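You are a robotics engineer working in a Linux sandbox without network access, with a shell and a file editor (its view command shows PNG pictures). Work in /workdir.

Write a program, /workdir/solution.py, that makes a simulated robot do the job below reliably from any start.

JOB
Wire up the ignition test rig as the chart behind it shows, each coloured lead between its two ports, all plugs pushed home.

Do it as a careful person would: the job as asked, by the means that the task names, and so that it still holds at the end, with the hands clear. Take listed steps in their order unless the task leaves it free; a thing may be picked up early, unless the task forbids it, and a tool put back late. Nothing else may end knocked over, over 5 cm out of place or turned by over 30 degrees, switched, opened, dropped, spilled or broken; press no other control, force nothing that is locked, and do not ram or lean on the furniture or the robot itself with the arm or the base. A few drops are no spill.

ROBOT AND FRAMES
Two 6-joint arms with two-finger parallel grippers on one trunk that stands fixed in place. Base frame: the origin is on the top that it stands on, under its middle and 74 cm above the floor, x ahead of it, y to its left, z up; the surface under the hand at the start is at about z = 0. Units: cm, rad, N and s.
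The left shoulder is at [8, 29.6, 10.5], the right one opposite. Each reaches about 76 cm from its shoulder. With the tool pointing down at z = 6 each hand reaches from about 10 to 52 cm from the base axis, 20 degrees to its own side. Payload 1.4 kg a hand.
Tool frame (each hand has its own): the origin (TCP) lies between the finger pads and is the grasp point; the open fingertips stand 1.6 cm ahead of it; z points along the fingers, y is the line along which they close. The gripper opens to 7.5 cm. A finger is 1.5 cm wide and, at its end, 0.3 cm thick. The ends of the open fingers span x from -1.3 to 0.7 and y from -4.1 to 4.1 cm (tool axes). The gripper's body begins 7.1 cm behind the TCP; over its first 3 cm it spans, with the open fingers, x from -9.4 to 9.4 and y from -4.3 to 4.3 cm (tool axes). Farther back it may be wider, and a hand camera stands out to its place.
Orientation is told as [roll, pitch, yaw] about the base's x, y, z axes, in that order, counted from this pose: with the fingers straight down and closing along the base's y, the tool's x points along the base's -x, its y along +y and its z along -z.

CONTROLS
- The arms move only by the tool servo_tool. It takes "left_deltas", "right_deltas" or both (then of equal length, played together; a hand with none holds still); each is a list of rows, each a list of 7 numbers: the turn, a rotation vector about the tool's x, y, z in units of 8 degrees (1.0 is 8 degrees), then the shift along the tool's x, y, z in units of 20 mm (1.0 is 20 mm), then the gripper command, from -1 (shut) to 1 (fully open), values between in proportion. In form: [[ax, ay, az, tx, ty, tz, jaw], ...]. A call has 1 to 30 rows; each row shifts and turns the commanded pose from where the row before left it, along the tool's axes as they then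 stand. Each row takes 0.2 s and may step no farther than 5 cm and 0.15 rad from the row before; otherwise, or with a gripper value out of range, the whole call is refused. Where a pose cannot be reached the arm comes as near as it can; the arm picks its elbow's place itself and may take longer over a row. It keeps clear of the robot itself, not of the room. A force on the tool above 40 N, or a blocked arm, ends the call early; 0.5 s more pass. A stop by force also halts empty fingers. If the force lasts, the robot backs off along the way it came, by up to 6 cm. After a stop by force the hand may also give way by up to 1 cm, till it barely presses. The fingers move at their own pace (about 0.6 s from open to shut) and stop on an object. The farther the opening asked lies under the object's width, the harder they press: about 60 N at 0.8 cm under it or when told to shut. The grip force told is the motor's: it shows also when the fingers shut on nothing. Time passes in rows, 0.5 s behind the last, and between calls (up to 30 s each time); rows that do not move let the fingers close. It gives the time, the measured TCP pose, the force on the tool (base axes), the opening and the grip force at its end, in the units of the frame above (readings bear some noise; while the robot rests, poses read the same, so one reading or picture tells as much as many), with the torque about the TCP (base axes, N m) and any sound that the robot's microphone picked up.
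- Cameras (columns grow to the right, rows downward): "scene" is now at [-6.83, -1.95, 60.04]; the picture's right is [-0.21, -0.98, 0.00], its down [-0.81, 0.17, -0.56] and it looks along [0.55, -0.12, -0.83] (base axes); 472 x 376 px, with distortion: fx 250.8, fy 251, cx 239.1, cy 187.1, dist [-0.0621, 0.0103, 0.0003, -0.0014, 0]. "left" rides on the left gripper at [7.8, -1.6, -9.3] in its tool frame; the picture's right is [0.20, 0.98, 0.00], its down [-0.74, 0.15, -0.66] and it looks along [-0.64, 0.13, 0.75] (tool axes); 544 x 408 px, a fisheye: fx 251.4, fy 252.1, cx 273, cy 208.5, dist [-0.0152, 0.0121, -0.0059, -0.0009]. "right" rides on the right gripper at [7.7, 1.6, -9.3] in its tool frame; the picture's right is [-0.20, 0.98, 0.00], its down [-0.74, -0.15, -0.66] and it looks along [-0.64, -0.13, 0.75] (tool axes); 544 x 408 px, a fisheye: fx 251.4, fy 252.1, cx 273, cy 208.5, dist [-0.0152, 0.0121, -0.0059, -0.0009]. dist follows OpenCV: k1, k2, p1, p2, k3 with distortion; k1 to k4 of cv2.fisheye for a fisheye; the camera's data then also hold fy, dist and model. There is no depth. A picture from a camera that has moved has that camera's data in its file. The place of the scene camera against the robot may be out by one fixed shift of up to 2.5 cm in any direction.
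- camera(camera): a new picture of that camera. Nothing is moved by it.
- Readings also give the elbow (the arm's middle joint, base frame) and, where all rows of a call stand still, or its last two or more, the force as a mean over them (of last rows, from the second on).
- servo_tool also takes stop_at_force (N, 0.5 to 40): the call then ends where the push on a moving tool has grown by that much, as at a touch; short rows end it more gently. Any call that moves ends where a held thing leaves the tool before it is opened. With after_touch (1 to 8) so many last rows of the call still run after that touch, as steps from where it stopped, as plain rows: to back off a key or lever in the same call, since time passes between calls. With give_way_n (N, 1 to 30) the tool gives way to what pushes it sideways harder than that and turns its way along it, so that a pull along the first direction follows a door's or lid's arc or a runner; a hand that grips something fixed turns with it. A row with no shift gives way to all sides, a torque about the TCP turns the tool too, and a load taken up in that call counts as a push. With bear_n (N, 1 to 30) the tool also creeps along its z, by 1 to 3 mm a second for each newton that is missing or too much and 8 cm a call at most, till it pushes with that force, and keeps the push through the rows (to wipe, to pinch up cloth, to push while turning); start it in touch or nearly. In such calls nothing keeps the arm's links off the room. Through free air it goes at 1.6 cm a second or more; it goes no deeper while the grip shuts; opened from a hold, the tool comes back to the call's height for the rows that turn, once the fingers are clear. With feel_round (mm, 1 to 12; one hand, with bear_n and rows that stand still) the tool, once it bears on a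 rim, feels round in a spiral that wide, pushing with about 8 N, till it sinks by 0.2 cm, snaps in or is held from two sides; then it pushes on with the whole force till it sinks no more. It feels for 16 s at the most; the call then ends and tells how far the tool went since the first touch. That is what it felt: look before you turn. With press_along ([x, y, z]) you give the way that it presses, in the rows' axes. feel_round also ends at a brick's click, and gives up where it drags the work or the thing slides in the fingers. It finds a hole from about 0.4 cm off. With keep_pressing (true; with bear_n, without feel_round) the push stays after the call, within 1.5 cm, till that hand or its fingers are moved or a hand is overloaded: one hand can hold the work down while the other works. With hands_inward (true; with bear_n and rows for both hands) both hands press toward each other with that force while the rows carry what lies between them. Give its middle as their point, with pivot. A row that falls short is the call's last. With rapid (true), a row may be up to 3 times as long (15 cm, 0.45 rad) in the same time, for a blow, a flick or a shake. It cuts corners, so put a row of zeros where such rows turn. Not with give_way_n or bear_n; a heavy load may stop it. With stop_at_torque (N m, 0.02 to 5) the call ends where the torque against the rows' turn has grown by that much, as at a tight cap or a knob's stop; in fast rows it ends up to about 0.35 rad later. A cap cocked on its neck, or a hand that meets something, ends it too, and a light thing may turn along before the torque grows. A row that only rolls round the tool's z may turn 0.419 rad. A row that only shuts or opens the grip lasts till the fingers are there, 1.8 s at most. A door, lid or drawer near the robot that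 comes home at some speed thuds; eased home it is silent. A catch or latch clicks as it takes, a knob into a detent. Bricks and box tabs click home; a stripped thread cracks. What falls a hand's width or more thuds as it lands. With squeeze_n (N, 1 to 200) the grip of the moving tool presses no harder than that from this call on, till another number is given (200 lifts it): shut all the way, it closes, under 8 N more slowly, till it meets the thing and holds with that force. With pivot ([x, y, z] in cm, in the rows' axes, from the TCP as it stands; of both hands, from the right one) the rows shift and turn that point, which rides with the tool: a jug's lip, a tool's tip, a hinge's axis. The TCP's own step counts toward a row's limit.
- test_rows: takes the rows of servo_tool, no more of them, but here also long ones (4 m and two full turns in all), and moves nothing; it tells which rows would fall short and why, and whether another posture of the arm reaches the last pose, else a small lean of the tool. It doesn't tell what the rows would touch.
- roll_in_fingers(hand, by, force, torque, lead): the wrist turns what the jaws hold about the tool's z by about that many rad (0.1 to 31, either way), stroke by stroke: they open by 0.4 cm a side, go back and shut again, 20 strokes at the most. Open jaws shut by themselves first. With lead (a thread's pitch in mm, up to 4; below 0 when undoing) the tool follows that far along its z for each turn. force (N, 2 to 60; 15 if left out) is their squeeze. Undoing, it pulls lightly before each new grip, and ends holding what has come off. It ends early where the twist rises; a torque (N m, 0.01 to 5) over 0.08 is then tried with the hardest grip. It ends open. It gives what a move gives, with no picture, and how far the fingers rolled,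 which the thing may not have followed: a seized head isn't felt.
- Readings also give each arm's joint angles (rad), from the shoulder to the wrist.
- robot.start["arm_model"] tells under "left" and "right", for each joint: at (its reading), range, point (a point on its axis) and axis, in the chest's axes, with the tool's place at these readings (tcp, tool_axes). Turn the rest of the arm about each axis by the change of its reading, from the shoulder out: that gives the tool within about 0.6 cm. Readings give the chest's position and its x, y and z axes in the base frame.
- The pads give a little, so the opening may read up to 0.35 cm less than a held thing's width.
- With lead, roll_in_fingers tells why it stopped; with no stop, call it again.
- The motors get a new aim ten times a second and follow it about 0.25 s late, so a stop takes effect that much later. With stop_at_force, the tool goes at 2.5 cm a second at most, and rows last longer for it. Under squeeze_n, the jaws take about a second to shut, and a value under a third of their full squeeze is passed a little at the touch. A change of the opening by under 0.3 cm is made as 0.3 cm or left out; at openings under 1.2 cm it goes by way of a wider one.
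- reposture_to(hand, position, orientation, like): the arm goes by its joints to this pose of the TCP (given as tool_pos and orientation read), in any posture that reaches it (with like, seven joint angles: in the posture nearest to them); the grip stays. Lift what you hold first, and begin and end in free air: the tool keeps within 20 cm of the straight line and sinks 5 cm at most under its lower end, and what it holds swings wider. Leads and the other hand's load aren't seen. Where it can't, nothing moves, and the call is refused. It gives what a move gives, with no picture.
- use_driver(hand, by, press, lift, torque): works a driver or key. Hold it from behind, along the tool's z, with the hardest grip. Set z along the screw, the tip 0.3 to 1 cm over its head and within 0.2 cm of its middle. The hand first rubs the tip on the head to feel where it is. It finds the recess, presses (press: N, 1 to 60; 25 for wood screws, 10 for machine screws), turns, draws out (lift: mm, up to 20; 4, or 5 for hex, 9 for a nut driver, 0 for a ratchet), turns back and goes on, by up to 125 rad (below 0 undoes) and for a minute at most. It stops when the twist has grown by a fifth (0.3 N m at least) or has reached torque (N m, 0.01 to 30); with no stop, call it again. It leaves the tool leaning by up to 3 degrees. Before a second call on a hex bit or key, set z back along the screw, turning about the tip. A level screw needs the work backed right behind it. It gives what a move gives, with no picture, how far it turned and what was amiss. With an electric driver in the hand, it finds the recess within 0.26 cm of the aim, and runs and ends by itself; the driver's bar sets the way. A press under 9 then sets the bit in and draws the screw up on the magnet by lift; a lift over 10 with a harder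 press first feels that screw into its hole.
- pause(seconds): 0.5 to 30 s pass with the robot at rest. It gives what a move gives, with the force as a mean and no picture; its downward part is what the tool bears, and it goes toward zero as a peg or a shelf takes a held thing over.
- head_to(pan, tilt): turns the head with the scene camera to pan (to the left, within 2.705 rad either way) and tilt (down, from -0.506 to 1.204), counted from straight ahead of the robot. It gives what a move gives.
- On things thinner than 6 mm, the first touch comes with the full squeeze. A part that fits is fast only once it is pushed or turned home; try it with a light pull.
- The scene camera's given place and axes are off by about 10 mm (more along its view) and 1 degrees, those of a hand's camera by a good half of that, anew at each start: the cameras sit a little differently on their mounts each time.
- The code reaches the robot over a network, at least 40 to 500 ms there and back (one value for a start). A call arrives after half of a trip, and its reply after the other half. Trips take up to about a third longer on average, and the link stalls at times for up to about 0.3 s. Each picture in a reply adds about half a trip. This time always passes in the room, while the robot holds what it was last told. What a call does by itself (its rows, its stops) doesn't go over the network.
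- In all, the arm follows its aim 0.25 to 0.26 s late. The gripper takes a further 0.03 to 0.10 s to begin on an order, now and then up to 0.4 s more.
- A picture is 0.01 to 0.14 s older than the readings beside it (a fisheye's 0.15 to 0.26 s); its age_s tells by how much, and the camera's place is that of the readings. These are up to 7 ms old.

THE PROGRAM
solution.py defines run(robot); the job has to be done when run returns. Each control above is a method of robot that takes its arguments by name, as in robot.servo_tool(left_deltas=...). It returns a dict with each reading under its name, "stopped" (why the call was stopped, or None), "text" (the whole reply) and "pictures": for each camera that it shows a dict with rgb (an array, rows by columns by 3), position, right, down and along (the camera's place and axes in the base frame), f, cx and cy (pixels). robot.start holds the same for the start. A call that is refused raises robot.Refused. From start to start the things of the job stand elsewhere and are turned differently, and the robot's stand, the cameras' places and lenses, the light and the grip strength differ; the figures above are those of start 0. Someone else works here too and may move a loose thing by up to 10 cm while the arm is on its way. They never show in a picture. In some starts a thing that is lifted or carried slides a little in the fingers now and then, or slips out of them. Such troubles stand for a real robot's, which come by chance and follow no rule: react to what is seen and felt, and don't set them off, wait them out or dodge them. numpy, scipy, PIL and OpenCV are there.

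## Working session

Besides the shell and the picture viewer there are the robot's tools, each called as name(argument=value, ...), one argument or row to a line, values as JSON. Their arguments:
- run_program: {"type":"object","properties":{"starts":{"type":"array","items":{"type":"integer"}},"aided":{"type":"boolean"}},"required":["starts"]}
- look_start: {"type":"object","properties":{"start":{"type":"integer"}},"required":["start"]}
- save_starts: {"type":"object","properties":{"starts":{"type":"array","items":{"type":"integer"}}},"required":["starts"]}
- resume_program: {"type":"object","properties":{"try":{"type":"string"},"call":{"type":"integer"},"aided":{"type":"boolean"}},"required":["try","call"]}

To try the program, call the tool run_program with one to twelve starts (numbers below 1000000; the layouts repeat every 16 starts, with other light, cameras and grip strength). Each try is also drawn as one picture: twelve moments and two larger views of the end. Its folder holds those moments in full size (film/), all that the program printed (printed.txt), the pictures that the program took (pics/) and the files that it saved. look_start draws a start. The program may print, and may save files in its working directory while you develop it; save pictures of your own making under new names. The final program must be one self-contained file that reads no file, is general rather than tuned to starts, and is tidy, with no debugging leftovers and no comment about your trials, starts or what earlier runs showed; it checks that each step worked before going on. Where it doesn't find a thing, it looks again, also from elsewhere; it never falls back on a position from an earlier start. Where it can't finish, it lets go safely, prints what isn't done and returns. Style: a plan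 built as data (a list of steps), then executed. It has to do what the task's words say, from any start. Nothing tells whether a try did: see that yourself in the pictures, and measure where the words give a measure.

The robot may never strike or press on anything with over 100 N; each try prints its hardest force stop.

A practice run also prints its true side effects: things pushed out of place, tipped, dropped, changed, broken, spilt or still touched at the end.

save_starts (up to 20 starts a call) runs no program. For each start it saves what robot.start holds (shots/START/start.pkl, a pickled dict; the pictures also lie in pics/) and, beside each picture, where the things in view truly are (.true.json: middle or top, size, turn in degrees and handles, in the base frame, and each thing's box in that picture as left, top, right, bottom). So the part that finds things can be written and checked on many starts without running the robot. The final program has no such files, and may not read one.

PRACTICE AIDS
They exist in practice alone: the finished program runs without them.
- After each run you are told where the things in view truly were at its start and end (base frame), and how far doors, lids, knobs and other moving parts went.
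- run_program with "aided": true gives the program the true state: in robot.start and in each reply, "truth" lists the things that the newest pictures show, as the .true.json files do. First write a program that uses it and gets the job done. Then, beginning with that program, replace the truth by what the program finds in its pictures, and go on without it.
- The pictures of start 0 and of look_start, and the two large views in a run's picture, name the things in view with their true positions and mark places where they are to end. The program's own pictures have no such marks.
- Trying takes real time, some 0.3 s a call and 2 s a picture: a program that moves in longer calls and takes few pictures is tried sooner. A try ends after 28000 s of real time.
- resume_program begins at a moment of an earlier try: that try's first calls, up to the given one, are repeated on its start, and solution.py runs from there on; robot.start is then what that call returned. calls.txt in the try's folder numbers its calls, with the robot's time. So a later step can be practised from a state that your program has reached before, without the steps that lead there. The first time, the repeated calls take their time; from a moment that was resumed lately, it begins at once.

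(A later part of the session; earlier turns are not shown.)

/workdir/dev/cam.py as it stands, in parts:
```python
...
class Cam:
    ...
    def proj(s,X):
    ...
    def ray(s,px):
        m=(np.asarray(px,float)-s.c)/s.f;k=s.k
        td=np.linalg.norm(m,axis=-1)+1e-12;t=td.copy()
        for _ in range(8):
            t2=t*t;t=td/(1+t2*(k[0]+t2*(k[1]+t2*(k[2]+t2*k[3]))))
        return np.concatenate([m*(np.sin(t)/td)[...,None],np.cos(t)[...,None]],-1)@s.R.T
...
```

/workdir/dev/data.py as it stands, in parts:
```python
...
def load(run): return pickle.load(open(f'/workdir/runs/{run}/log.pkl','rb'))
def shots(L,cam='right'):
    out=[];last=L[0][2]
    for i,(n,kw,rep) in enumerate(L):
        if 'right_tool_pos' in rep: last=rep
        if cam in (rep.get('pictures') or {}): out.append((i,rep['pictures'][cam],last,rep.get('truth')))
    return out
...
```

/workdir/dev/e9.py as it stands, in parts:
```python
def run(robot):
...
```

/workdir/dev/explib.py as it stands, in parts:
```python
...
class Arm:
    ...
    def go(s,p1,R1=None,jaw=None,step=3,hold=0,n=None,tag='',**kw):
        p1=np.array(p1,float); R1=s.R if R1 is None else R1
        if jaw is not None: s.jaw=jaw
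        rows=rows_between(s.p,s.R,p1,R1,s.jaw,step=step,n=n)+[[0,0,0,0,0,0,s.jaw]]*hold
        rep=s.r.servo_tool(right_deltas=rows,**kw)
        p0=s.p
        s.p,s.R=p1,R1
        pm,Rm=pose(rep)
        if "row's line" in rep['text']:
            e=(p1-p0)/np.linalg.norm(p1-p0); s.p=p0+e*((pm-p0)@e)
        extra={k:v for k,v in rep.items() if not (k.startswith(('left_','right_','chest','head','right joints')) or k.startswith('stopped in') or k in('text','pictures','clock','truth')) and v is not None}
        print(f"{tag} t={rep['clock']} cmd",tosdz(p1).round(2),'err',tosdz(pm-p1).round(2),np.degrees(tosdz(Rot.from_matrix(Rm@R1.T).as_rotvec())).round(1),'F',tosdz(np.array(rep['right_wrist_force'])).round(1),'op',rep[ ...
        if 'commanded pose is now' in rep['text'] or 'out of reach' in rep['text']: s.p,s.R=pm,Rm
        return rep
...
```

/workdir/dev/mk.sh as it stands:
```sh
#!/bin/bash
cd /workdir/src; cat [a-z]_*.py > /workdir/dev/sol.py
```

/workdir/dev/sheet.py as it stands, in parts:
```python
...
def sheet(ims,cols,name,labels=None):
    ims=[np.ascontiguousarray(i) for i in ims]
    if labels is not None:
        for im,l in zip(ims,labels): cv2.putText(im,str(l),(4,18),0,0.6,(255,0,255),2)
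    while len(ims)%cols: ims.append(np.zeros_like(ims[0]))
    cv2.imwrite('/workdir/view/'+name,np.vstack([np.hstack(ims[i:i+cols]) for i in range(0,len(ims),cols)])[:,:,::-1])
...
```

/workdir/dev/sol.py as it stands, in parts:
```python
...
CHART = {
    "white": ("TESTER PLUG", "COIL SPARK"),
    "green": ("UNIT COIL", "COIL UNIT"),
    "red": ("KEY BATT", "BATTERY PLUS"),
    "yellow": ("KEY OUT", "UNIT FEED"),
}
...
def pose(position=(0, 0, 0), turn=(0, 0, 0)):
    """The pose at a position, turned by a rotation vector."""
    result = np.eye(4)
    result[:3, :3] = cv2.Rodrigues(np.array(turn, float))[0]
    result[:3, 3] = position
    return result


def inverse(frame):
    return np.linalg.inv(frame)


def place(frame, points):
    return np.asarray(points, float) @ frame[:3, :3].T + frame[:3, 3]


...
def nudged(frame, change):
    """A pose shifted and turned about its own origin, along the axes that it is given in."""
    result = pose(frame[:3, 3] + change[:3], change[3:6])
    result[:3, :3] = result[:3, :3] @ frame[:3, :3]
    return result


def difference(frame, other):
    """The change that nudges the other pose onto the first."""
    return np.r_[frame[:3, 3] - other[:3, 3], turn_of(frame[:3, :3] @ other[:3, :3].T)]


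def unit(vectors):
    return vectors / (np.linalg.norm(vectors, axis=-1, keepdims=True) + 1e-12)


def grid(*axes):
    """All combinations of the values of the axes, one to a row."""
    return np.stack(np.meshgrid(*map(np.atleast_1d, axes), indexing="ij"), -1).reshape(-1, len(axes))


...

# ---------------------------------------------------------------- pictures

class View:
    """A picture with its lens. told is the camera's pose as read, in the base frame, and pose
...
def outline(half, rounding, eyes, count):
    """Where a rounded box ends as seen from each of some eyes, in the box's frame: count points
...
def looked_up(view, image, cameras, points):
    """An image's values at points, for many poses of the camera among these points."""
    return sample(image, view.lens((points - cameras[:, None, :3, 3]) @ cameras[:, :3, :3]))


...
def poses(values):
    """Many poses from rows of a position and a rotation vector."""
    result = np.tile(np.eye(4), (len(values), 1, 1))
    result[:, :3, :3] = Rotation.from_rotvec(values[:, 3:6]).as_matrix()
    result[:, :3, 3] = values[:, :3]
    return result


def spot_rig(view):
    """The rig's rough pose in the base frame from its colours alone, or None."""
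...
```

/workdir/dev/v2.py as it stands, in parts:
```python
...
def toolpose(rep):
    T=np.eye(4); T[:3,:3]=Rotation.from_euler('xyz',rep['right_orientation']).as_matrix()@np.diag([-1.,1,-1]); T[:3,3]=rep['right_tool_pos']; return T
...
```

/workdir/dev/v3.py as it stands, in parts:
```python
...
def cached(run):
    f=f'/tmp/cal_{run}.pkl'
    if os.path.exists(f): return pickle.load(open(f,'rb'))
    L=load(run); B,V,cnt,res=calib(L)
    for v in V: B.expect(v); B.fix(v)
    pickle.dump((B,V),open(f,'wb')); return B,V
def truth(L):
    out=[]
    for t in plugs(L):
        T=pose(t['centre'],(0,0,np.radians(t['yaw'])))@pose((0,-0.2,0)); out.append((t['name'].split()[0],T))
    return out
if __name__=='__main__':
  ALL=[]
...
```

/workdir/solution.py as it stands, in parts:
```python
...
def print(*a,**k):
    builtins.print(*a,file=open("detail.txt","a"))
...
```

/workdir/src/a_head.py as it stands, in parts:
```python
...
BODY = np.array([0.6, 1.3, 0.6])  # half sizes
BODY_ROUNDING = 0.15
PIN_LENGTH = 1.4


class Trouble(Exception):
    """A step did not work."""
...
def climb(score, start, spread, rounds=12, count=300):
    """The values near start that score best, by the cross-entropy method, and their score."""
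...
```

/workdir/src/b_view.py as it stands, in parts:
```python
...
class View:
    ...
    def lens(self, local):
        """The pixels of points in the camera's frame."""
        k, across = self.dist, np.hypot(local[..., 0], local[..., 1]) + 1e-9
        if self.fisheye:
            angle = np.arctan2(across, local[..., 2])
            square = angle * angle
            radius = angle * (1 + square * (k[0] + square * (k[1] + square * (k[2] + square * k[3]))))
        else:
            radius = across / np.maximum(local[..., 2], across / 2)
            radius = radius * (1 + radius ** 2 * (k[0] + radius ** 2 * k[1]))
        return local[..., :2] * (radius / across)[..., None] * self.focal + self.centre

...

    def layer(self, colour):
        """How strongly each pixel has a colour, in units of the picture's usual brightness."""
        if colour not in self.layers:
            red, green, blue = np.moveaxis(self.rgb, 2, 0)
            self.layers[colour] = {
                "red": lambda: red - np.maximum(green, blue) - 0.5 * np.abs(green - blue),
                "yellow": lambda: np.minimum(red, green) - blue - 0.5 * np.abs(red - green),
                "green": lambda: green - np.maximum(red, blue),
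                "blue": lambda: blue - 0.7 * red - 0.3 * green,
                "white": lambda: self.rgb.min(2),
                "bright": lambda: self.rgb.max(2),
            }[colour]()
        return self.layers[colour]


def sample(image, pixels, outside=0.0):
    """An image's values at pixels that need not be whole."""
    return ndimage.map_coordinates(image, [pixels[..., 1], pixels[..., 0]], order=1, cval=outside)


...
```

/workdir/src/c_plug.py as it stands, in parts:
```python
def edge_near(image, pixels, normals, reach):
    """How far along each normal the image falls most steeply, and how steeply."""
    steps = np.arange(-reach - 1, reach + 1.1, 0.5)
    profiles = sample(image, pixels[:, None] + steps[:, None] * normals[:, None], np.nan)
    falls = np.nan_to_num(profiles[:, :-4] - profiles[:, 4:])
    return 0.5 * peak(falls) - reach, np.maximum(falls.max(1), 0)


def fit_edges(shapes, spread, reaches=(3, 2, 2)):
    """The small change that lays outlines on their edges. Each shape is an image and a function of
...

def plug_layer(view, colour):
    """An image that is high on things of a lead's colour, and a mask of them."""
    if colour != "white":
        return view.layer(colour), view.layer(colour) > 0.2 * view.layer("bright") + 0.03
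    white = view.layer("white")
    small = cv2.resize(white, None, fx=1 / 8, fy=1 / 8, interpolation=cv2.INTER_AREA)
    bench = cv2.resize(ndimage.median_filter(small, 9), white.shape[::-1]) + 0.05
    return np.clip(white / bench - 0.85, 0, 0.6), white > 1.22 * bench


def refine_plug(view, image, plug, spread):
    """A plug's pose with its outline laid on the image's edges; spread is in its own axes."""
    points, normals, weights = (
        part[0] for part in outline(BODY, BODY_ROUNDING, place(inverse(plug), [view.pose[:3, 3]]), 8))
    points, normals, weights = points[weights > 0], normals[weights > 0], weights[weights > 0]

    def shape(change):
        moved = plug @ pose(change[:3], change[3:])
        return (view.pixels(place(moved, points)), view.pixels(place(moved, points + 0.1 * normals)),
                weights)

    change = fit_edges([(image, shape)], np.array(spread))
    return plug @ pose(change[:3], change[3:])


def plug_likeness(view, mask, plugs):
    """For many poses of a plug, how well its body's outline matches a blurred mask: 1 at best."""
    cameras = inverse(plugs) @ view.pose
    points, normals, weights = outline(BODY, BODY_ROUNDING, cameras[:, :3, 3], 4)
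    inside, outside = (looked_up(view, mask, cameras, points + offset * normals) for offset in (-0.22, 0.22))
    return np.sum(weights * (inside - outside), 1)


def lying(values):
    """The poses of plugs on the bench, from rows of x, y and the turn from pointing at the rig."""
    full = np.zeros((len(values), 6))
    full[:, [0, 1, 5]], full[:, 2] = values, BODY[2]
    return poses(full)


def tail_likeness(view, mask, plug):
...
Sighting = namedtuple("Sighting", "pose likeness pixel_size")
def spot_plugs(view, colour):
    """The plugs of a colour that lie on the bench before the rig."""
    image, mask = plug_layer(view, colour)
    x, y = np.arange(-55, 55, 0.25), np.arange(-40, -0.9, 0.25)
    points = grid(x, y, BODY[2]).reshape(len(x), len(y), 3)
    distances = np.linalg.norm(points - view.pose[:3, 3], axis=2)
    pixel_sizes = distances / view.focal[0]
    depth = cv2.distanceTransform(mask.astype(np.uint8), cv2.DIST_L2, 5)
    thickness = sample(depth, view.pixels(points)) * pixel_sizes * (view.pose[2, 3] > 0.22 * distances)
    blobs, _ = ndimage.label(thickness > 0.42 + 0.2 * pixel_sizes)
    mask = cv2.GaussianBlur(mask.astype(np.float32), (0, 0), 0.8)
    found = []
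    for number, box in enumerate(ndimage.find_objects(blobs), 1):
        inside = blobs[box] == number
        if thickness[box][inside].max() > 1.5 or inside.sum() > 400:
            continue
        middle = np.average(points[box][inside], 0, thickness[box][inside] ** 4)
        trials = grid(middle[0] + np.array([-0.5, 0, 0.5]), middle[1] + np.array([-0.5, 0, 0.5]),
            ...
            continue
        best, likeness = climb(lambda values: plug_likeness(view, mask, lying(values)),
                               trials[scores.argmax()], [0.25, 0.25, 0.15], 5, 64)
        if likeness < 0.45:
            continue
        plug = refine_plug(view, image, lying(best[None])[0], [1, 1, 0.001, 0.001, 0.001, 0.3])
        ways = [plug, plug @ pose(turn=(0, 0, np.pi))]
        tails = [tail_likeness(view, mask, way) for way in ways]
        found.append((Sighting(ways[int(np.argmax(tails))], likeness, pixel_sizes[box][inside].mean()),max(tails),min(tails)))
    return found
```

```bash
cd /workdir/src; python3 - <<'EOF'
s=open('b_view.py').read()
s=s.replace("""            square = angle * angle
""","""            square = np.minimum(angle, 1.3) ** 2
""")
s=s.replace('''    def layer(self, colour):''','''    def shows(self, points, margin=0):
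        """Whether points lie within the picture."""
        pixels, size = self.pixels(points), np.array(self.rgb.shape[1::-1])
        inside = np.all((pixels > margin) & (pixels < size - 1 - margin), -1)
        reach = size[0] / 2 - 6 - margin if self.fisheye else np.inf
        return inside & (np.linalg.norm(pixels - size / 2, axis=-1) < reach)

    def layer(self, colour):''')
open('b_view.py','w').write(s)
s=open('c_plug.py').read()
s=s.replace("""    bench = cv2.resize(ndimage.median_filter(small, 9), white.shape[::-1]) + 0.05
""","""    small = ndimage.median_filter(np.where(small < 0.5, 1, small), 9)
    bench = cv2.resize(small, white.shape[::-1]) + 0.05
""")
s=s.replace("""    thickness = sample(depth, view.pixels(points)) * pixel_sizes * (view.pose[2, 3] > 0.22 * distances)
""","""    in_view = view.shows(points, 8) & (view.pose[2, 3] > 0.22 * distances)
    thickness = sample(depth, view.pixels(points)) * pixel_sizes * in_view
""")
s=s.replace("""        found.append((Sighting(ways[int(np.argmax(tails))], likeness, pixel_sizes[box][inside].mean()),max(tails),min(tails)))
""","""        plug = ways[int(np.argmax(tails))]
        if view.shows(place(plug, grid([-0.6, 0.6], [-3, 2], 0))).all() and all(
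                np.linalg.norm((plug - other[0].pose)[:3, 3]) > 1 for other in found):
            found.append((Sighting(plug, likeness, pixel_sizes[box][inside].mean()),max(tails),min(tails)))
""")
open('c_plug.py','w').write(s)
EOF
cd ../dev; ./mk.sh; cat > v4.py <<'EOF'
from v3 import *
from multiprocessing import Pool
def work(run):
    L=load(run); B,V=cached(run); TR=truth(L)
    rig=pose((41.3,-15.3,0),(0,0,-np.pi/4)) if not run.endswith('t5') else pose((38.5,-11.5,0),(0,0,-np.pi/4))
    E=[]
    for i,v in enumerate(V):
        for ci,col in enumerate(CHART):
            for s,t1,t0 in spot_plugs(v,col):
                d,j=min((np.linalg.norm((inverse(rig)@T)[:2,3]-s.pose[:2,3]),j) for j,(n,T) in enumerate(TR) if n==col)
                e=difference(s.pose,inverse(rig)@TR[j][1])
                im=cv2.getRectSubPix((np.clip(v.rgb*120,0,255)).astype(np.uint8),(80,80),tuple(map(float,v.pixels(s.pose[:3,3]))))[::-1,::-1]
                E.append(([RUNS.index(run),i,ci,j,e[0],e[1],np.degrees(e[5]),s.likeness,t1,t0,s.pixel_size,*s.pose[:2,3]],im))
    return E
if __name__=='__main__':
    R=sum(Pool(2).map(work,RUNS),[]); E=np.array([r[0] for r in R]); pickle.dump(R,open('/tmp/det.pkl','wb'))
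    ok=(np.hypot(E[:,4],E[:,5])<1.2)&(abs(E[:,6])<12)
    print(len(E),ok.sum())
    for nm,m in (('good col',ok&(E[:,2]>0)),('good white',ok&(E[:,2]==0)),('bad',~ok)):
        print(nm,m.sum()); print(np.quantile(np.c_[E[m,7:11],np.abs(E[m,4:7])],[.02,.1,.5,.9,.98],axis=0).round(2))
    acc=(E[:,7]>0.6)&(E[:,8]>0.9)&(E[:,8]-E[:,9]>0.4)
    print('accepted bad',(acc&~ok).sum(),'rejected good',(~acc&ok).sum())
    cnt=np.zeros((16,8),int)
    for e in E[acc&ok]: cnt[int(e[0]),int(e[3])]+=1
    print(np.sort(cnt,1)[:,:2].T)
    sel=list(np.where(acc&~ok)[0][:24])+list(np.where(~acc&ok)[0][:36])
    ims=[]
    for k in sel:
        im=cv2.resize(R[k][1],None,fx=2,fy=2,interpolation=cv2.INTER_CUBIC); e=E[k]
        cv2.putText(im,'%s %d/%d'%('MISS' if ok[k] else 'BAD',e[0],e[1]),(2,12),0,0.45,(255,0,255),1)
        cv2.putText(im,'%.2f %.1f %.1f'%tuple(e[7:10]),(2,154),0,0.45,(0,255,255),1); ims.append(im)
    sheet(ims,10,'s1.png')
EOF
rm /tmp/cal_*; time python3 v4.py | tail -40
```

```text
492 465
good col 340
[[ 0.79  0.38 -0.5   0.05  0.    0.    0.02]
 [ 0.84  1.26 -0.34  0.07  0.02  0.01  0.2 ]
 [ 0.92  1.47 -0.01  0.1   0.08  0.04  1.  ]
 [ 0.97  1.56  0.14  0.14  0.25  0.11  3.3 ]
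 [ 0.99  1.6   0.21  0.18  0.4   0.7   7.92]]
good white 125
[[ 0.46  0.17 -0.5   0.06  0.02  0.    0.02]
 [ 0.5   1.1  -0.28  0.07  0.04  0.01  0.08]
 [ 0.81  1.4  -0.09  0.1   0.14  0.05  0.73]
 [ 0.95  1.52  0.1   0.15  0.39  0.24  2.22]
 [ 0.97  1.57  0.18  0.17  0.54  0.75  5.21]]
bad 27
[[  0.46  -0.18  -0.5    0.06   0.21   0.09  18.54]
 [  0.48  -0.08  -0.49   0.07   0.35   0.21 135.75]
 [  0.5    0.01  -0.18   0.12   0.85   0.53 178.29]
 [  0.59   0.27   0.02   0.15   1.51   1.34 179.7 ]
 [  0.68   0.45   0.05   0.16   2.6    1.43 179.97]]
accepted bad 0 rejected good 54
[[2 2 1 3 1 0 2 2 0 0 0 3 0 2 0 1]
 [2 3 2 3 1 2 2 2 2 1 2 3 1 3 0 2]]
real	0m29.345s
user	0m56.110s
sys	0m1.143s
```

View /workdir/view/s1.png

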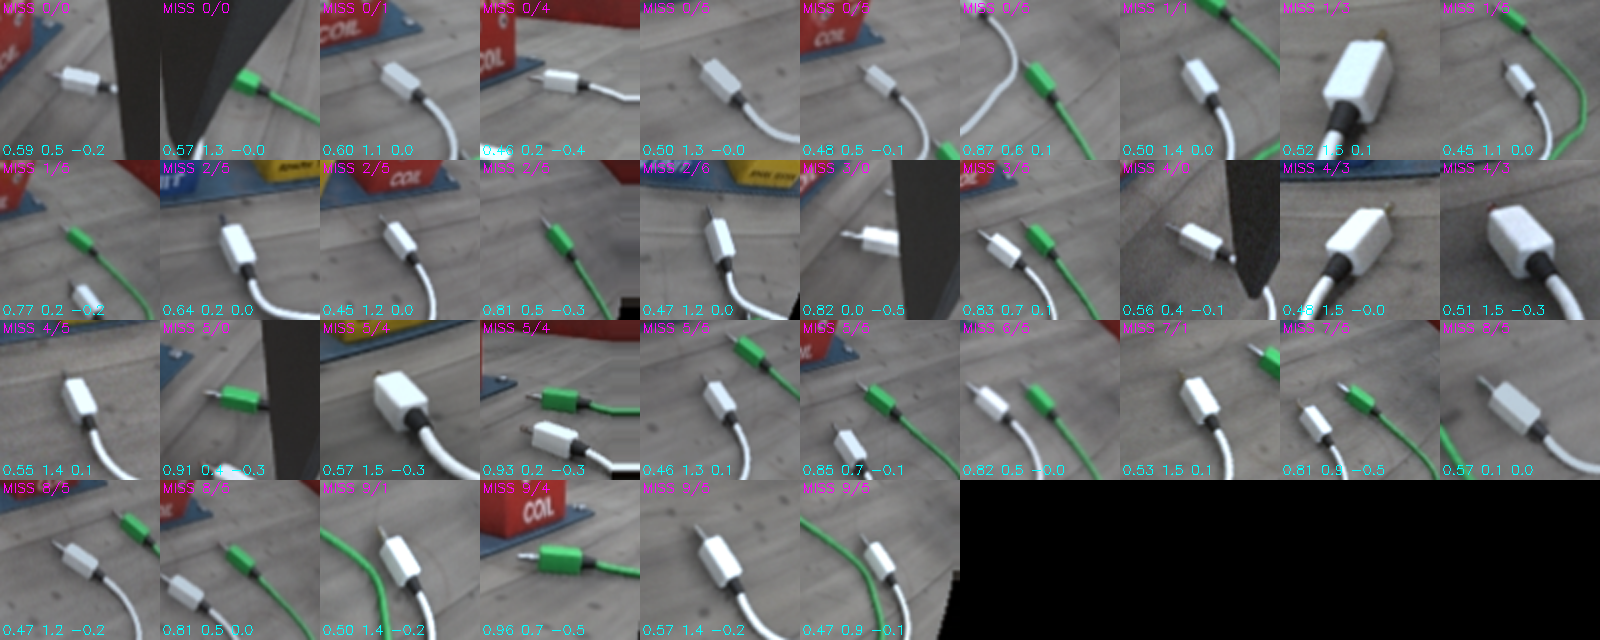

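```bash
cd /workdir/src; python3 - <<'EOF'
s=open('c_plug.py').read()
a=s.index('def plug_layer')
new='''def plug_layer(view, colour):
    """An image that is high on things of a lead's colour, and a mask of them."""
    if colour != "white":
        return view.layer(colour), view.layer(colour) > 0.2 * view.layer("bright") + 0.03
    white = view.layer("white")
    small = cv2.resize(white, None, fx=1 / 8, fy=1 / 8, interpolation=cv2.INTER_AREA)
    small = ndimage.median_filter(np.where(small < 0.5, 1, small), 9)
    bench = cv2.resize(small, white.shape[::-1]) + 0.05
    return np.maximum(white / bench - 0.8, 0), white > 1.2 * bench


def top_outline(count):
    """The edges of a plug's top face, in the form of an outline seen from above."""
    points, normals, weights = outline(BODY, BODY_ROUNDING, np.array([[0, 0, 100.0]]), count)
    return points + BODY_ROUNDING * (0.7 * UP - 0.3 * normals), normals, weights


def refine_plug(view, image, plug, spread, with_top=False):
    """A plug's pose with its outline laid on the image's edges; spread is in its own axes."""
    parts = [outline(BODY, BODY_ROUNDING, place(inverse(plug), [view.pose[:3, 3]]), 8)]
    parts += [top_outline(8)] * with_top
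    points, normals, weights = (np.concatenate(part, 1)[0] for part in zip(*parts))
    points, normals, weights = points[weights > 0], normals[weights > 0], weights[weights > 0]

    def shape(change):
        moved = plug @ pose(change[:3], change[3:])
        return (view.pixels(place(moved, points)), view.pixels(place(moved, points + 0.1 * normals)),
                weights)

    change = fit_edges([(image, shape)], np.array(spread))
    return plug @ pose(change[:3], change[3:])


def plug_likeness(view, mask, plugs, margin):
    """For many poses of a plug, how well a blurred mask fills its top and ends at its outline."""
    cameras = inverse(plugs) @ view.pose
    points, normals, weights = top_outline(4)
    inside = looked_up(view, mask, cameras, points - margin * normals) @ weights[0]
    points, normals, weights = outline(BODY, BODY_ROUNDING, cameras[:, :3, 3], 4)
    return inside - np.sum(weights * looked_up(view, mask, cameras, points + margin * normals), 1)


def lying(values):
    """The poses of plugs on the bench, from rows of x, y and the turn from pointing at the rig."""
    full = np.zeros((len(values), 6))
    full[:, [0, 1, 5]], full[:, 2] = values, BODY[2]
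    return poses(full)


def tail_likeness(view, image, plug):
    """How much the plug's rear end looks like one: the black sleeve, then the lead."""
    def values(layer, *axes):
        return sample(layer, view.pixels(place(plug, grid(*axes))))

    bright = view.layer("bright")
    bench = np.median(values(bright, [-1.2, 1.2], [-1.7, -2.3], -0.6)) + 0.02
    dark = 1 - values(bright, [-0.15, 0.15], [-1.7, -2.0], 0.1).mean() / bench
    floor = np.median(values(image, [-1.5, 1.5], [-2, 0, 2], -0.6))
    body = values(image, 0, [-0.6, 0, 0.6], 0.6).mean() - floor
    lead = values(image, [-2.7, -3.0], [-0.2, 0, 0.2], 0)
    lead = values(image, [-0.2, 0, 0.2], [-2.7, -3.0], 0).reshape(3, 2).max(0).mean() - floor
    return max(dark, -0.5) + np.clip(1.7 * lead / max(body, 0.05), 0, 1)


Sighting = namedtuple("Sighting", "pose likeness pixel_size")


def spot_plugs(view, colour):
    """The plugs of a colour that lie on the bench before the rig."""
    image, mask = plug_layer(view, colour)
    x, y = np.arange(-55, 55, 0.25), np.arange(-40, -0.9, 0.25)
    points = grid(x, y, BODY[2]).reshape(len(x), len(y), 3)
    distances = np.linalg.norm(points - view.pose[:3, 3], axis=2)
    pixel_sizes = distances / view.focal[0]
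    depth = cv2.distanceTransform(mask.astype(np.uint8), cv2.DIST_L2, 5)
    in_view = view.shows(points, 8) & (view.pose[2, 3] > 0.22 * distances)
    thickness = sample(depth, view.pixels(points)) * pixel_sizes * in_view
    blobs, count = ndimage.label(thickness > 0.33 + 0.2 * pixel_sizes)
    thickest = ndimage.maximum(thickness, blobs, np.arange(count + 1))
    thickness = cv2.GaussianBlur(thickness, (0, 0), 1.5) * (blobs > 0) * (thickest[blobs] < 1.5)
    mask = cv2.GaussianBlur(mask.astype(np.float32), (0, 0), 0.7)
    found = []
    for _ in range(16):
        cell = np.unravel_index(thickness.argmax(), thickness.shape)
        if thickness[cell] <= 0:
            break
        thickness[np.linalg.norm(points - points[cell], axis=2) < 2.2] = 0

        def score(values, margin=0.15 + 0.7 * pixel_sizes[cell]):
            return plug_likeness(view, mask, lying(values), margin)

        around = np.array([-0.8, -0.4, 0, 0.4, 0.8])
        trials = grid(points[cell][0] + around, points[cell][1] + around, np.arange(12) * np.pi / 12)
        scores = score(trials)
        if scores.max() < 0.45:
            continue
        best, likeness = climb(score, trials[scores.argmax()], [0.25, 0.25, 0.15], 5, 64)
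        plug = refine_plug(view, image, lying(best[None])[0], [1, 1, 0.001, 0.001, 0.001, 0.3],
                           colour == "white")
        ways = [plug, plug @ pose(turn=(0, 0, np.pi))]
        tails = [tail_likeness(view, image, way) for way in ways]
        plug = ways[int(np.argmax(tails))]
        if view.shows(place(plug, grid([-0.6, 0.6], [-3, 2], 0))).all() and all(
                np.linalg.norm((plug - other[0].pose)[:3, 3]) > 1 for other in found):
            found.append((Sighting(plug, likeness, pixel_sizes[cell]),max(tails),min(tails)))
    return found

'''
s=s[:a]+new
s=s.replace("    lead = values(image, [-2.7, -3.0], [-0.2, 0, 0.2], 0)\n","")
open('c_plug.py','w').write(s)
s=open('a_head.py').read()
s=s.replace("PIN_LENGTH = 1.4\n","PIN_LENGTH = 1.4\n\nRIGHT, AHEAD, UP = np.eye(3)\n")
open('a_head.py','w').write(s)
EOF
cd ../dev; ./mk.sh;  time python3 v4.py | tail -40
```

```text
593 491
good col 338
[[ 0.87  0.9  -0.5   0.05  0.    0.    0.03]
 [ 0.92  1.35 -0.34  0.07  0.02  0.01  0.2 ]
 [ 0.97  1.48 -0.01  0.1   0.08  0.04  1.01]
 [ 1.    1.56  0.14  0.14  0.26  0.11  3.4 ]
 [ 1.    1.6   0.21  0.18  0.42  0.7   8.28]]
good white 153
[[ 0.93  0.31 -0.39  0.06  0.01  0.    0.05]
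 [ 0.95  1.36 -0.27  0.07  0.02  0.02  0.13]
 [ 0.99  1.48  0.02  0.1   0.07  0.06  0.61]
 [ 1.    1.56  0.2   0.15  0.2   0.16  1.58]
 [ 1.    1.62  0.34  0.17  0.4   0.66  2.67]]
bad 102
[[  0.48  -0.    -0.45   0.08   0.1    0.06   8.48]
 [  0.5    0.09  -0.18   0.09   0.28   0.65  30.36]
 [  0.68   0.56   0.12   0.12   1.43   3.88 160.08]
 [  0.8    1.52   0.85   0.13  51.72   9.07 177.69]
 [  0.96   1.69   1.12   0.15  54.35  12.48 179.66]]
accepted bad 22 rejected good 14
[[3 3 1 3 1 0 2 2 0 0 0 3 0 2 0 2]
 [3 3 3 3 1 2 2 4 2 1 2 3 1 3 2 2]]
real	0m18.349s
user	0m32.736s
sys	0m1.680s
```

View /workdir/view/s1.png

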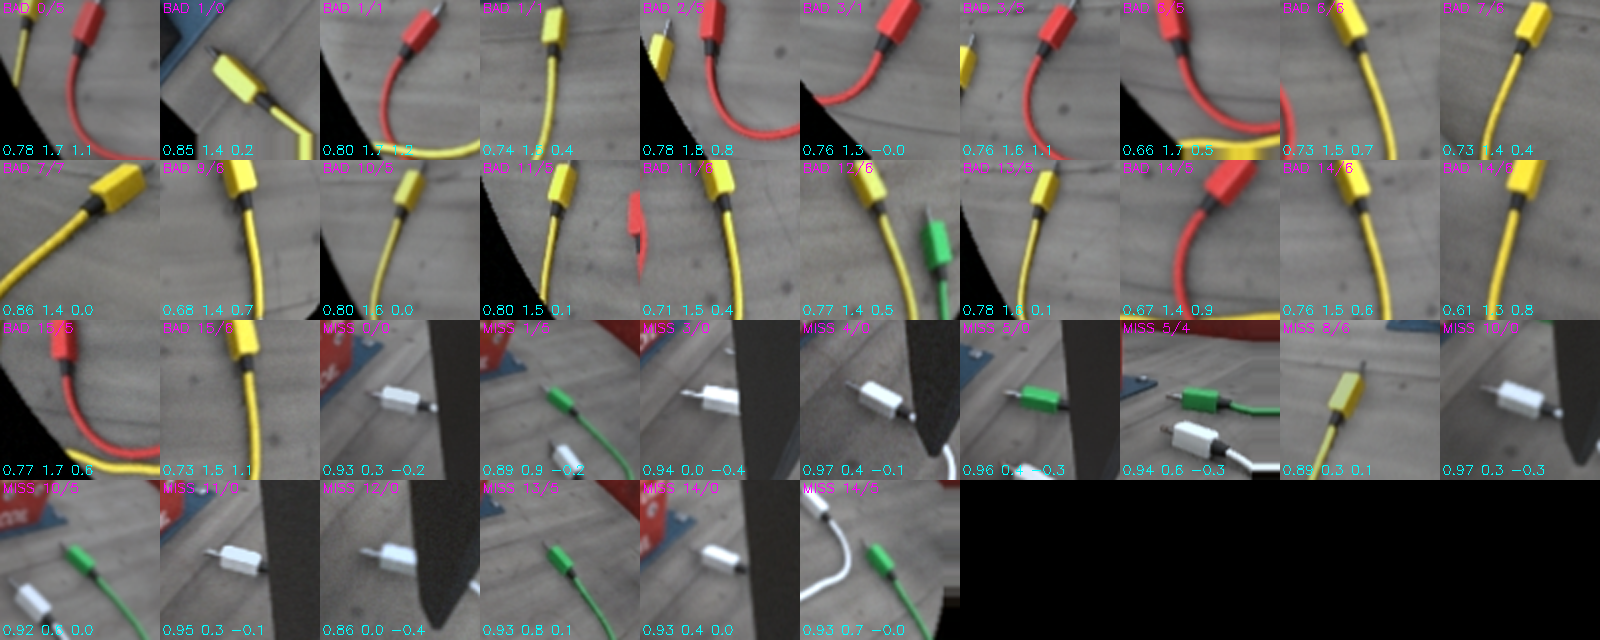

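```bash
cd /workdir/src; python3 - <<'EOF'
s=open('c_plug.py').read()
s=s.replace("points - margin * normals) @ weights[0]","points - (margin - 0.15) * normals) @ weights[0]")
s=s.replace("""        if view.shows(place(plug, grid([-0.6, 0.6], [-3, 2], 0))).all() and all(
                np.linalg.norm((plug - other[0].pose)[:3, 3]) > 1 for other in found):
""","""        if view.shows(place(plug, grid([-0.6, 0.6], [-3, 2], 0))).all() and all(
                np.linalg.norm(place(plug - other[0].pose, -1.8 * AHEAD)) > 1 for other in found):
""")
open('c_plug.py','w').write(s)
EOF
cd ../dev; ./mk.sh; sed -i 's/acc=(E\[:,7\]>0.6)/acc=(E[:,7]>0.7)/' v4.py; python3 v4.py | tail -40
cat > v5.py <<'EOF'
from v3 import *
from multiprocessing import Pool
def work(run):
    L=load(run); B,V=cached(run); TR=truth(L)
    rig=pose((41.3,-15.3,0),(0,0,-np.pi/4)) if not run.endswith('t5') else pose((38.5,-11.5,0),(0,0,-np.pi/4))
    E=[]
    for i,s in enumerate(shots(L,'scene')):
        v=View(s[1]); r,val=spot_rig(v)
        if i==0: r0=r
        v.pose=inverse(r0)@v.told
        for ci,col in enumerate(CHART):
            for s,t1,t0 in spot_plugs(v,col):
                d,j=min((np.linalg.norm((inverse(rig)@T)[:2,3]-s.pose[:2,3]),j) for j,(n,T) in enumerate(TR) if n==col)
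                e=difference(s.pose,inverse(rig)@TR[j][1])
                im=cv2.getRectSubPix((np.clip(v.rgb*120,0,255)).astype(np.uint8),(40,40),tuple(map(float,v.pixels(s.pose[:3,3]))))
                E.append(([RUNS.index(run),i,ci,j,e[0],e[1],np.degrees(e[5]),s.likeness,t1,t0,s.pixel_size,*s.pose[:2,3]],im))
    return E
if __name__=='__main__':
    R=sum(Pool(2).map(work,RUNS),[]); E=np.array([r[0] for r in R])
    ok=(np.hypot(E[:,4],E[:,5])<2.5)&(abs(E[:,6])<30)
    print(len(E),ok.sum())
    for nm,m in (('good col',ok&(E[:,2]>0)),('good white',ok&(E[:,2]==0)),('bad',~ok)):
        print(nm,m.sum()); print(np.quantile(np.c_[E[m,7:11],np.abs(E[m,4:7])],[.02,.1,.5,.9,.98],axis=0).round(2))
    acc=(E[:,7]>0.6)&(E[:,8]>0.6)&(E[:,8]-E[:,9]>0.3)
    print('accepted bad',(acc&~ok).sum(),'rejected good',(~acc&ok).sum())
    cnt=np.zeros((16,8),int)
    for e in E[acc&ok]: cnt[int(e[0]),int(e[3])]+=1
    print((cnt==0).sum(1))
    sel=list(np.where(acc&~ok)[0][:30])+list(np.where(~acc&ok)[0][:20])
    ims=[]
    for k in sel:
        im=cv2.resize(R[k][1],None,fx=4,fy=4,interpolation=cv2.INTER_CUBIC); e=E[k]
        cv2.putText(im,'%s %d/%d %d'%('MISS' if ok[k] else 'BAD',e[0],e[1],e[2]),(2,12),0,0.45,(255,0,255),1)
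        cv2.putText(im,'%.2f %.1f %.1f'%tuple(e[7:10]),(2,154),0,0.45,(0,255,255),1); ims.append(im)
    sheet(ims,10,'s1.png')
EOF
python3 v5.py | tail -30
```

```text
520 491
good col 338
[[ 0.85  0.87 -0.5   0.05  0.    0.    0.04]
 [ 0.9   1.35 -0.35  0.07  0.02  0.01  0.2 ]
 [ 0.95  1.48 -0.01  0.1   0.08  0.04  1.  ]
 [ 0.99  1.56  0.14  0.14  0.25  0.11  3.25]
 [ 0.99  1.6   0.21  0.18  0.42  0.7   7.96]]
good white 153
[[ 0.89  0.31 -0.39  0.06  0.01  0.    0.02]
 [ 0.9   1.36 -0.27  0.07  0.02  0.01  0.13]
 [ 0.95  1.48  0.01  0.1   0.07  0.06  0.6 ]
 [ 0.98  1.56  0.2   0.15  0.2   0.17  1.56]
 [ 0.99  1.62  0.33  0.17  0.41  0.66  3.01]]
bad 29
[[  0.48  -0.31  -0.43   0.06   0.07   0.02  42.13]
 [  0.5   -0.02  -0.37   0.08   0.14   0.06  80.9 ]
 [  0.54   0.11   0.05   0.12  42.11   3.92 163.83]
 [  0.92   0.53   0.1    0.14  51.2   12.33 178.8 ]
 [  0.99   1.54   0.13   0.15  52.14  13.18 179.68]]
accepted bad 0 rejected good 14
[[3 3 1 3 1 0 2 2 0 0 0 3 0 2 0 2]
 [3 3 3 3 1 2 2 4 2 1 2 3 1 3 2 2]]
739 189
good col 144
[[ 0.61  0.34 -0.5   0.25  0.02  0.02  0.15]
 [ 0.65  0.68 -0.32  0.26  0.06  0.09  0.3 ]
 [ 0.74  1.02 -0.06  0.3   0.36  0.44  2.24]
 [ 0.8   1.34  0.07  0.36  0.98  1.08  6.72]
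 [ 0.83  1.46  0.14  0.43  1.51  1.31 15.07]]
good white 45
[[ 0.66  0.17 -0.46  0.31  0.01  0.05  0.04]
 [ 0.7   0.52 -0.23  0.33  0.07  0.09  0.19]
 [ 0.78  1.15 -0.09  0.37  0.24  0.29  1.49]
 [ 0.82  1.39  0.12  0.44  0.66  0.59  5.  ]
 [ 0.83  1.43  0.16  0.48  0.81  1.28  7.84]]
bad 550
[[  0.48   0.06  -0.4    0.23   0.18   0.88   4.92]
 [  0.49   0.3   -0.11   0.25   0.68   3.96  34.08]
 [  0.55   0.67   0.25   0.29   4.55   8.47  86.98]
 [  0.62   0.88   0.71   0.35  45.44  12.57 152.31]
 [  0.72   1.18   0.81   0.42  53.77  27.16 175.41]]
accepted bad 33 rejected good 19
[1 3 3 2 2 2 2 2 2 2 1 2 1 2 2 2]
```

View /workdir/view/s1.png

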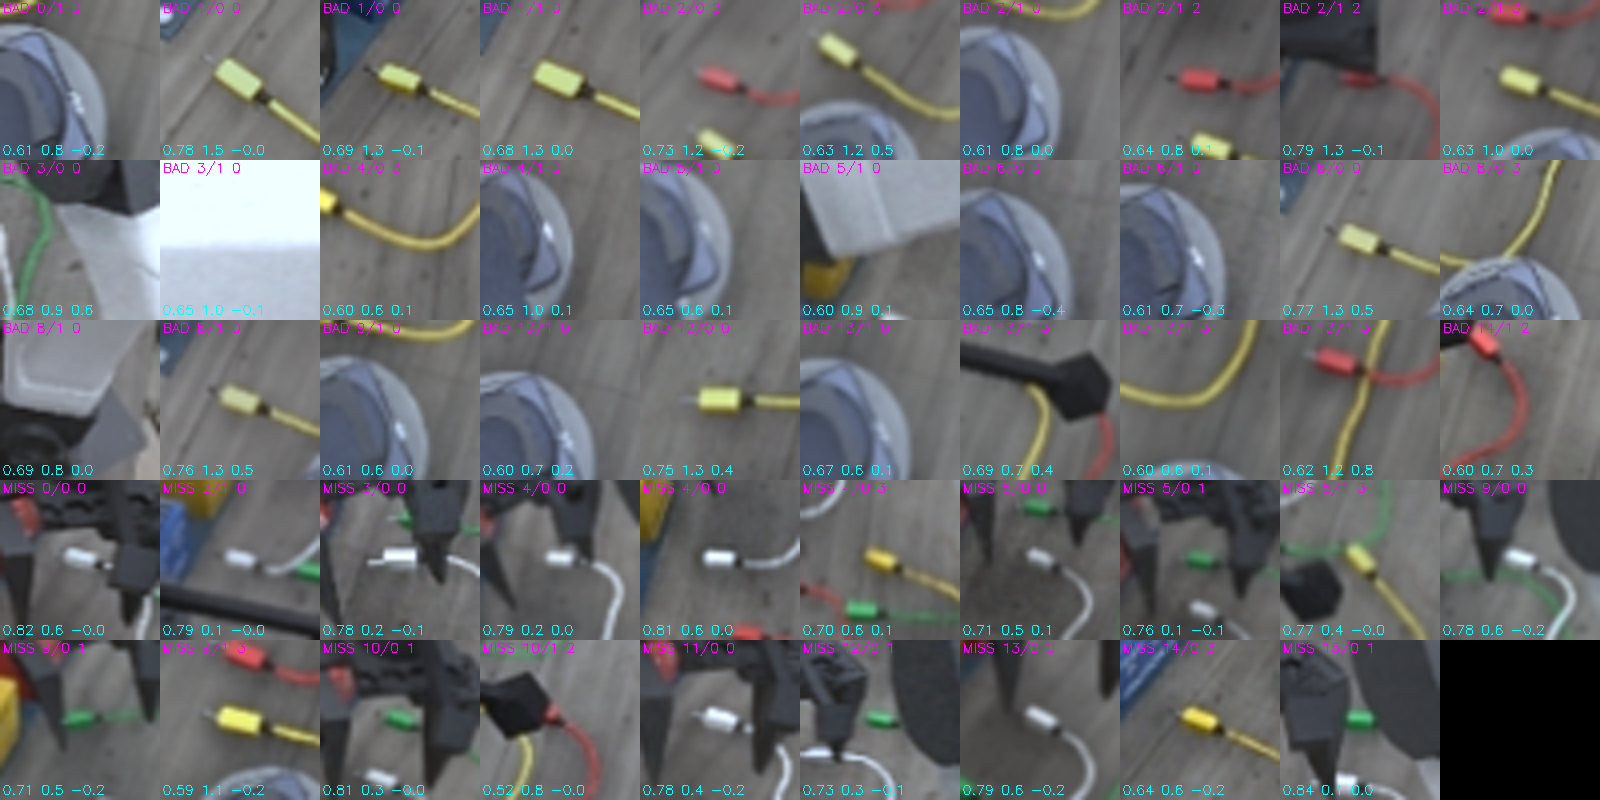

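```bash
cd /workdir/src; python3 - <<'EOF'
s=open('c_plug.py').read()
s=s.replace("""    return np.maximum(white / bench - 0.8, 0), white > 1.2 * bench
""","""    return np.maximum(white / bench - 0.8, 0), white > np.maximum(1.2 * bench, 0.8 * view.layer("bright"))
""")
open('c_plug.py','w').write(s)
EOF
cd ../dev; ./mk.sh; cat > v6.py <<'EOF'
from v3 import *
import cam
L=load(RUNS[0]); st=L[0][2]; mount=inverse(toolpose(st))@View(st['pictures']['right']).told
print(mount.round(3))
c=cam.Cam(st['pictures']['right']); c.p=mount[:3,3].copy(); c.R=mount[:3,:3]
px=lambda x,y:np.array([543-(80+(x+.5)/2.6-.5),407-(30+(y+.5)/2.6-.5)])
tips=[px(304,534),px(666,471)]; T=np.array([[0.5,3.745,1.6],[0.5,-3.745,1.6]])
x=optimize.least_squares(lambda x:(c.moved(np.r_[x,0,0,0]).proj(T)-tips).ravel(),np.zeros(3)); print(x.x,x.fun); c=c.moved(np.r_[x.x,0,0,0])
def onplane(p,n,d):
    r=c.ray(p); return c.p+r*(d-n@c.p)/(n@r)
Y=np.array([0,1.,0]); n=np.array([1,0,0.35]); d=0.5+0.35*1.6
F=np.array([[onplane(px(256,200),Y,3.745),onplane(px(304,500),Y,3.745),T[0],onplane(px(295,531),n,d),onplane(px(235,465),n,d),onplane(px(70,305),n,d)],
 [onplane(px(620,200),Y,-3.745),onplane(px(644,438),Y,-3.745),T[1],onplane(px(673,467),n,d),onplane(px(738,352),n,d),onplane(px(830,215),n,d)]])
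print(F.round(2))
def edge_pts(F):
    P=[];Nn=[]
    for k in range(2):
        for i,m in enumerate((10,3,2,6,8)):
            t=((np.arange(m)+.5)/m)[:,None]; a,b=F[k,i],F[k,i+1]
            P.append(a+t*(b-a)); Nn.append(np.tile(unit(np.cross(b-a,mount[:3,3]-a))*(1 if k==0 else -1),(m,1)))
    return np.vstack(P),np.vstack(Nn)
P,Nn=edge_pts(F); 
if Nn[0,1]>0: sgn=-1
else: sgn=1
DATA=[]
for run in RUNS:
    L=load(run); V=[View(s[1]) for s in shots(L) if s[2]['right_opening']>7.4]
    ims=[-np.log(v.layer('bright')+0.15) for v in V]; v=V[0]
    mean=cv2.GaussianBlur(np.mean(ims,0),(0,0),1.0)
    def score(x):
        cams=np.tile(mount,(len(x),1,1)); cams[:,:3,3]+=x
        return np.mean(np.clip(looked_up(v,mean,cams,P-.2*sgn*Nn)-looked_up(v,mean,cams,P+.2*sgn*Nn),-.2,.5),1)
    g=np.arange(-1.5,1.6,.25); tr=grid(g,g,g); x,val=climb(score,tr[score(tr).argmax()],[.15]*3,6,100)
    DATA.append([V,ims,np.r_[x,0,0,0]]); print(run,x.round(2),round(val,2))
F0=F.copy()
for it in range(4):
    P,Nn=edge_pts(F); obs=[]
    for V,ims,x in DATA:
        m=nudged(mount,x); v=V[0]; p=v.pixels(P,m); nn=unit(v.pixels(P+.1*sgn*Nn,m)-p); o=[]
        for im in ims:
            off,fall=edge_near(im,p,nn,4 if it==0 else 2); o.append((p+off[:,None]*nn,nn*np.minimum(fall/0.4,1)[:,None]))
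        obs.append(o)
    sig=np.full((2,6,3),.7); sig[:,:3,1]=.03; sig[:,2]=.01
    def res(z):
        Fz=z[:36].reshape(2,6,3); P,_=edge_pts(Fz); X=z[36:].reshape(-1,6); out=[]
        for (V,_,_),x,o in zip(DATA,X,obs):
            p=V[0].pixels(P,nudged(mount,x))
            for f,n_ in o: g=np.sum((p-f)*n_,1)/0.6; out.append(np.sign(g)*np.sqrt(np.log1p(g*g)))
        return np.concatenate(out+[((Fz-F0)/sig).ravel(),(X/[.5,.5,.5,.008,.008,.008]).ravel()])
    r=optimize.least_squares(res,np.r_[F.ravel(),np.ravel([d[2] for d in DATA])],max_nfev=12)
    F=r.x[:36].reshape(2,6,3); X=r.x[36:].reshape(-1,6)
    for d,x in zip(DATA,X): d[2]=x
    print(it,np.median(np.abs(r.fun))*0.6)
print(repr(F.round(2)),sgn); print(X[:,:3].mean(0).round(2),X[:,:3].std(0).round(2),np.degrees(X[:,3:]).mean(0).round(2),np.degrees(X[:,3:]).std(0).round(2))
pickle.dump((F,X),open('/tmp/fing.pkl','wb'))
ims=[]
for k in (0,2,4,11):
    V,_,x=DATA[k]; v=V[1]; im=cv2.resize((np.clip(v.rgb/2,0,1)**.7*255).astype(np.uint8),None,fx=3,fy=3,interpolation=cv2.INTER_CUBIC)
    for p in v.pixels(edge_pts(F)[0],nudged(mount,x)): cv2.circle(im,tuple(np.round(p*3+1).astype(int)),2,(255,0,255),-1)
    ims.append(im[::-1,::-1][300:750,330:1230])
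sheet(ims,2,'s1.png')
EOF
python3 v6.py | tail -64
```

```text
[[-0.204 -0.739 -0.642  7.761]
 [ 0.979 -0.153 -0.135  1.587]
 [ 0.001 -0.656  0.755 -9.359]
 [ 0.     0.     0.     1.   ]]
[ 0.06566643 -0.12914842  0.43637884] [ 0.05683215  0.38199646 -0.07610919 -0.40544905]
[[[-3.94  3.74 -3.27]
  [-0.4   3.74  1.73]
  [ 0.5   3.74  1.6 ]
  [ 0.58  3.87  1.38]
  [ 1.82  3.91 -2.18]
  [ 3.2   4.24 -6.12]]

 [[-3.91 -3.74 -2.31]
  [-0.73 -3.74  1.9 ]
  [ 0.5  -3.74  1.6 ]
  [ 0.59 -3.8   1.33]
  [ 2.24 -3.09 -3.36]
  [ 3.2  -2.96 -6.1 ]]]
010_start0 [ 0.02 -0.15  0.33] 0.47
010_start1 [ 0.64  0.57 -0.38] 0.46
010_start2 [-1.36 -0.11  1.71] 0.48
010_start3 [-0.64  0.07 -0.09] 0.42
010_start4 [0.21 0.38 0.95] 0.47
010_start5 [0.06 0.08 0.12] 0.47
010_start6 [-0.49 -0.31  0.91] 0.46
010_start7 [-0.47  0.24  0.06] 0.46
011_start8 [-0.49  0.11  0.98] 0.48
011_start9 [-0.93  0.08  0.83] 0.47
011_start10 [-0.51 -0.45  0.81] 0.45
011_start11 [-1.07  0.12  1.19] 0.45
011_start12 [-0.71  0.04  0.1 ] 0.47
011_start13 [-0.43  0.15 -0.03] 0.45
011_start14 [-0.4   0.18  1.15] 0.47
011_start15 [-0.57  0.11  0.21] 0.45
0 0.20690962943706073
1 0.14751229097284593
2 0.14679895545947824
3 0.14598828375126313
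array([[[-2.83,  3.75, -1.58],
        [-0.65,  3.71,  1.49],
        [ 0.5 ,  3.75,  1.6 ],
        [ 0.73,  3.93,  1.36],
        [ 0.84,  4.37, -1.45],
        [ 1.15,  5.51, -4.75]],

       [[-2.73, -3.74, -1.15],
        [-0.55, -3.74,  1.58],
        [ 0.5 , -3.75,  1.6 ],
        [ 0.75, -3.86,  1.37],
        [ 1.16, -3.97, -1.78],
        [ 1.72, -4.75, -5.38]]]) -1
[-0.23  0.08  0.25] [0.45 0.2  0.59] [-0.04 -0.02 -0.  ] [0.38 0.51 0.29]
```

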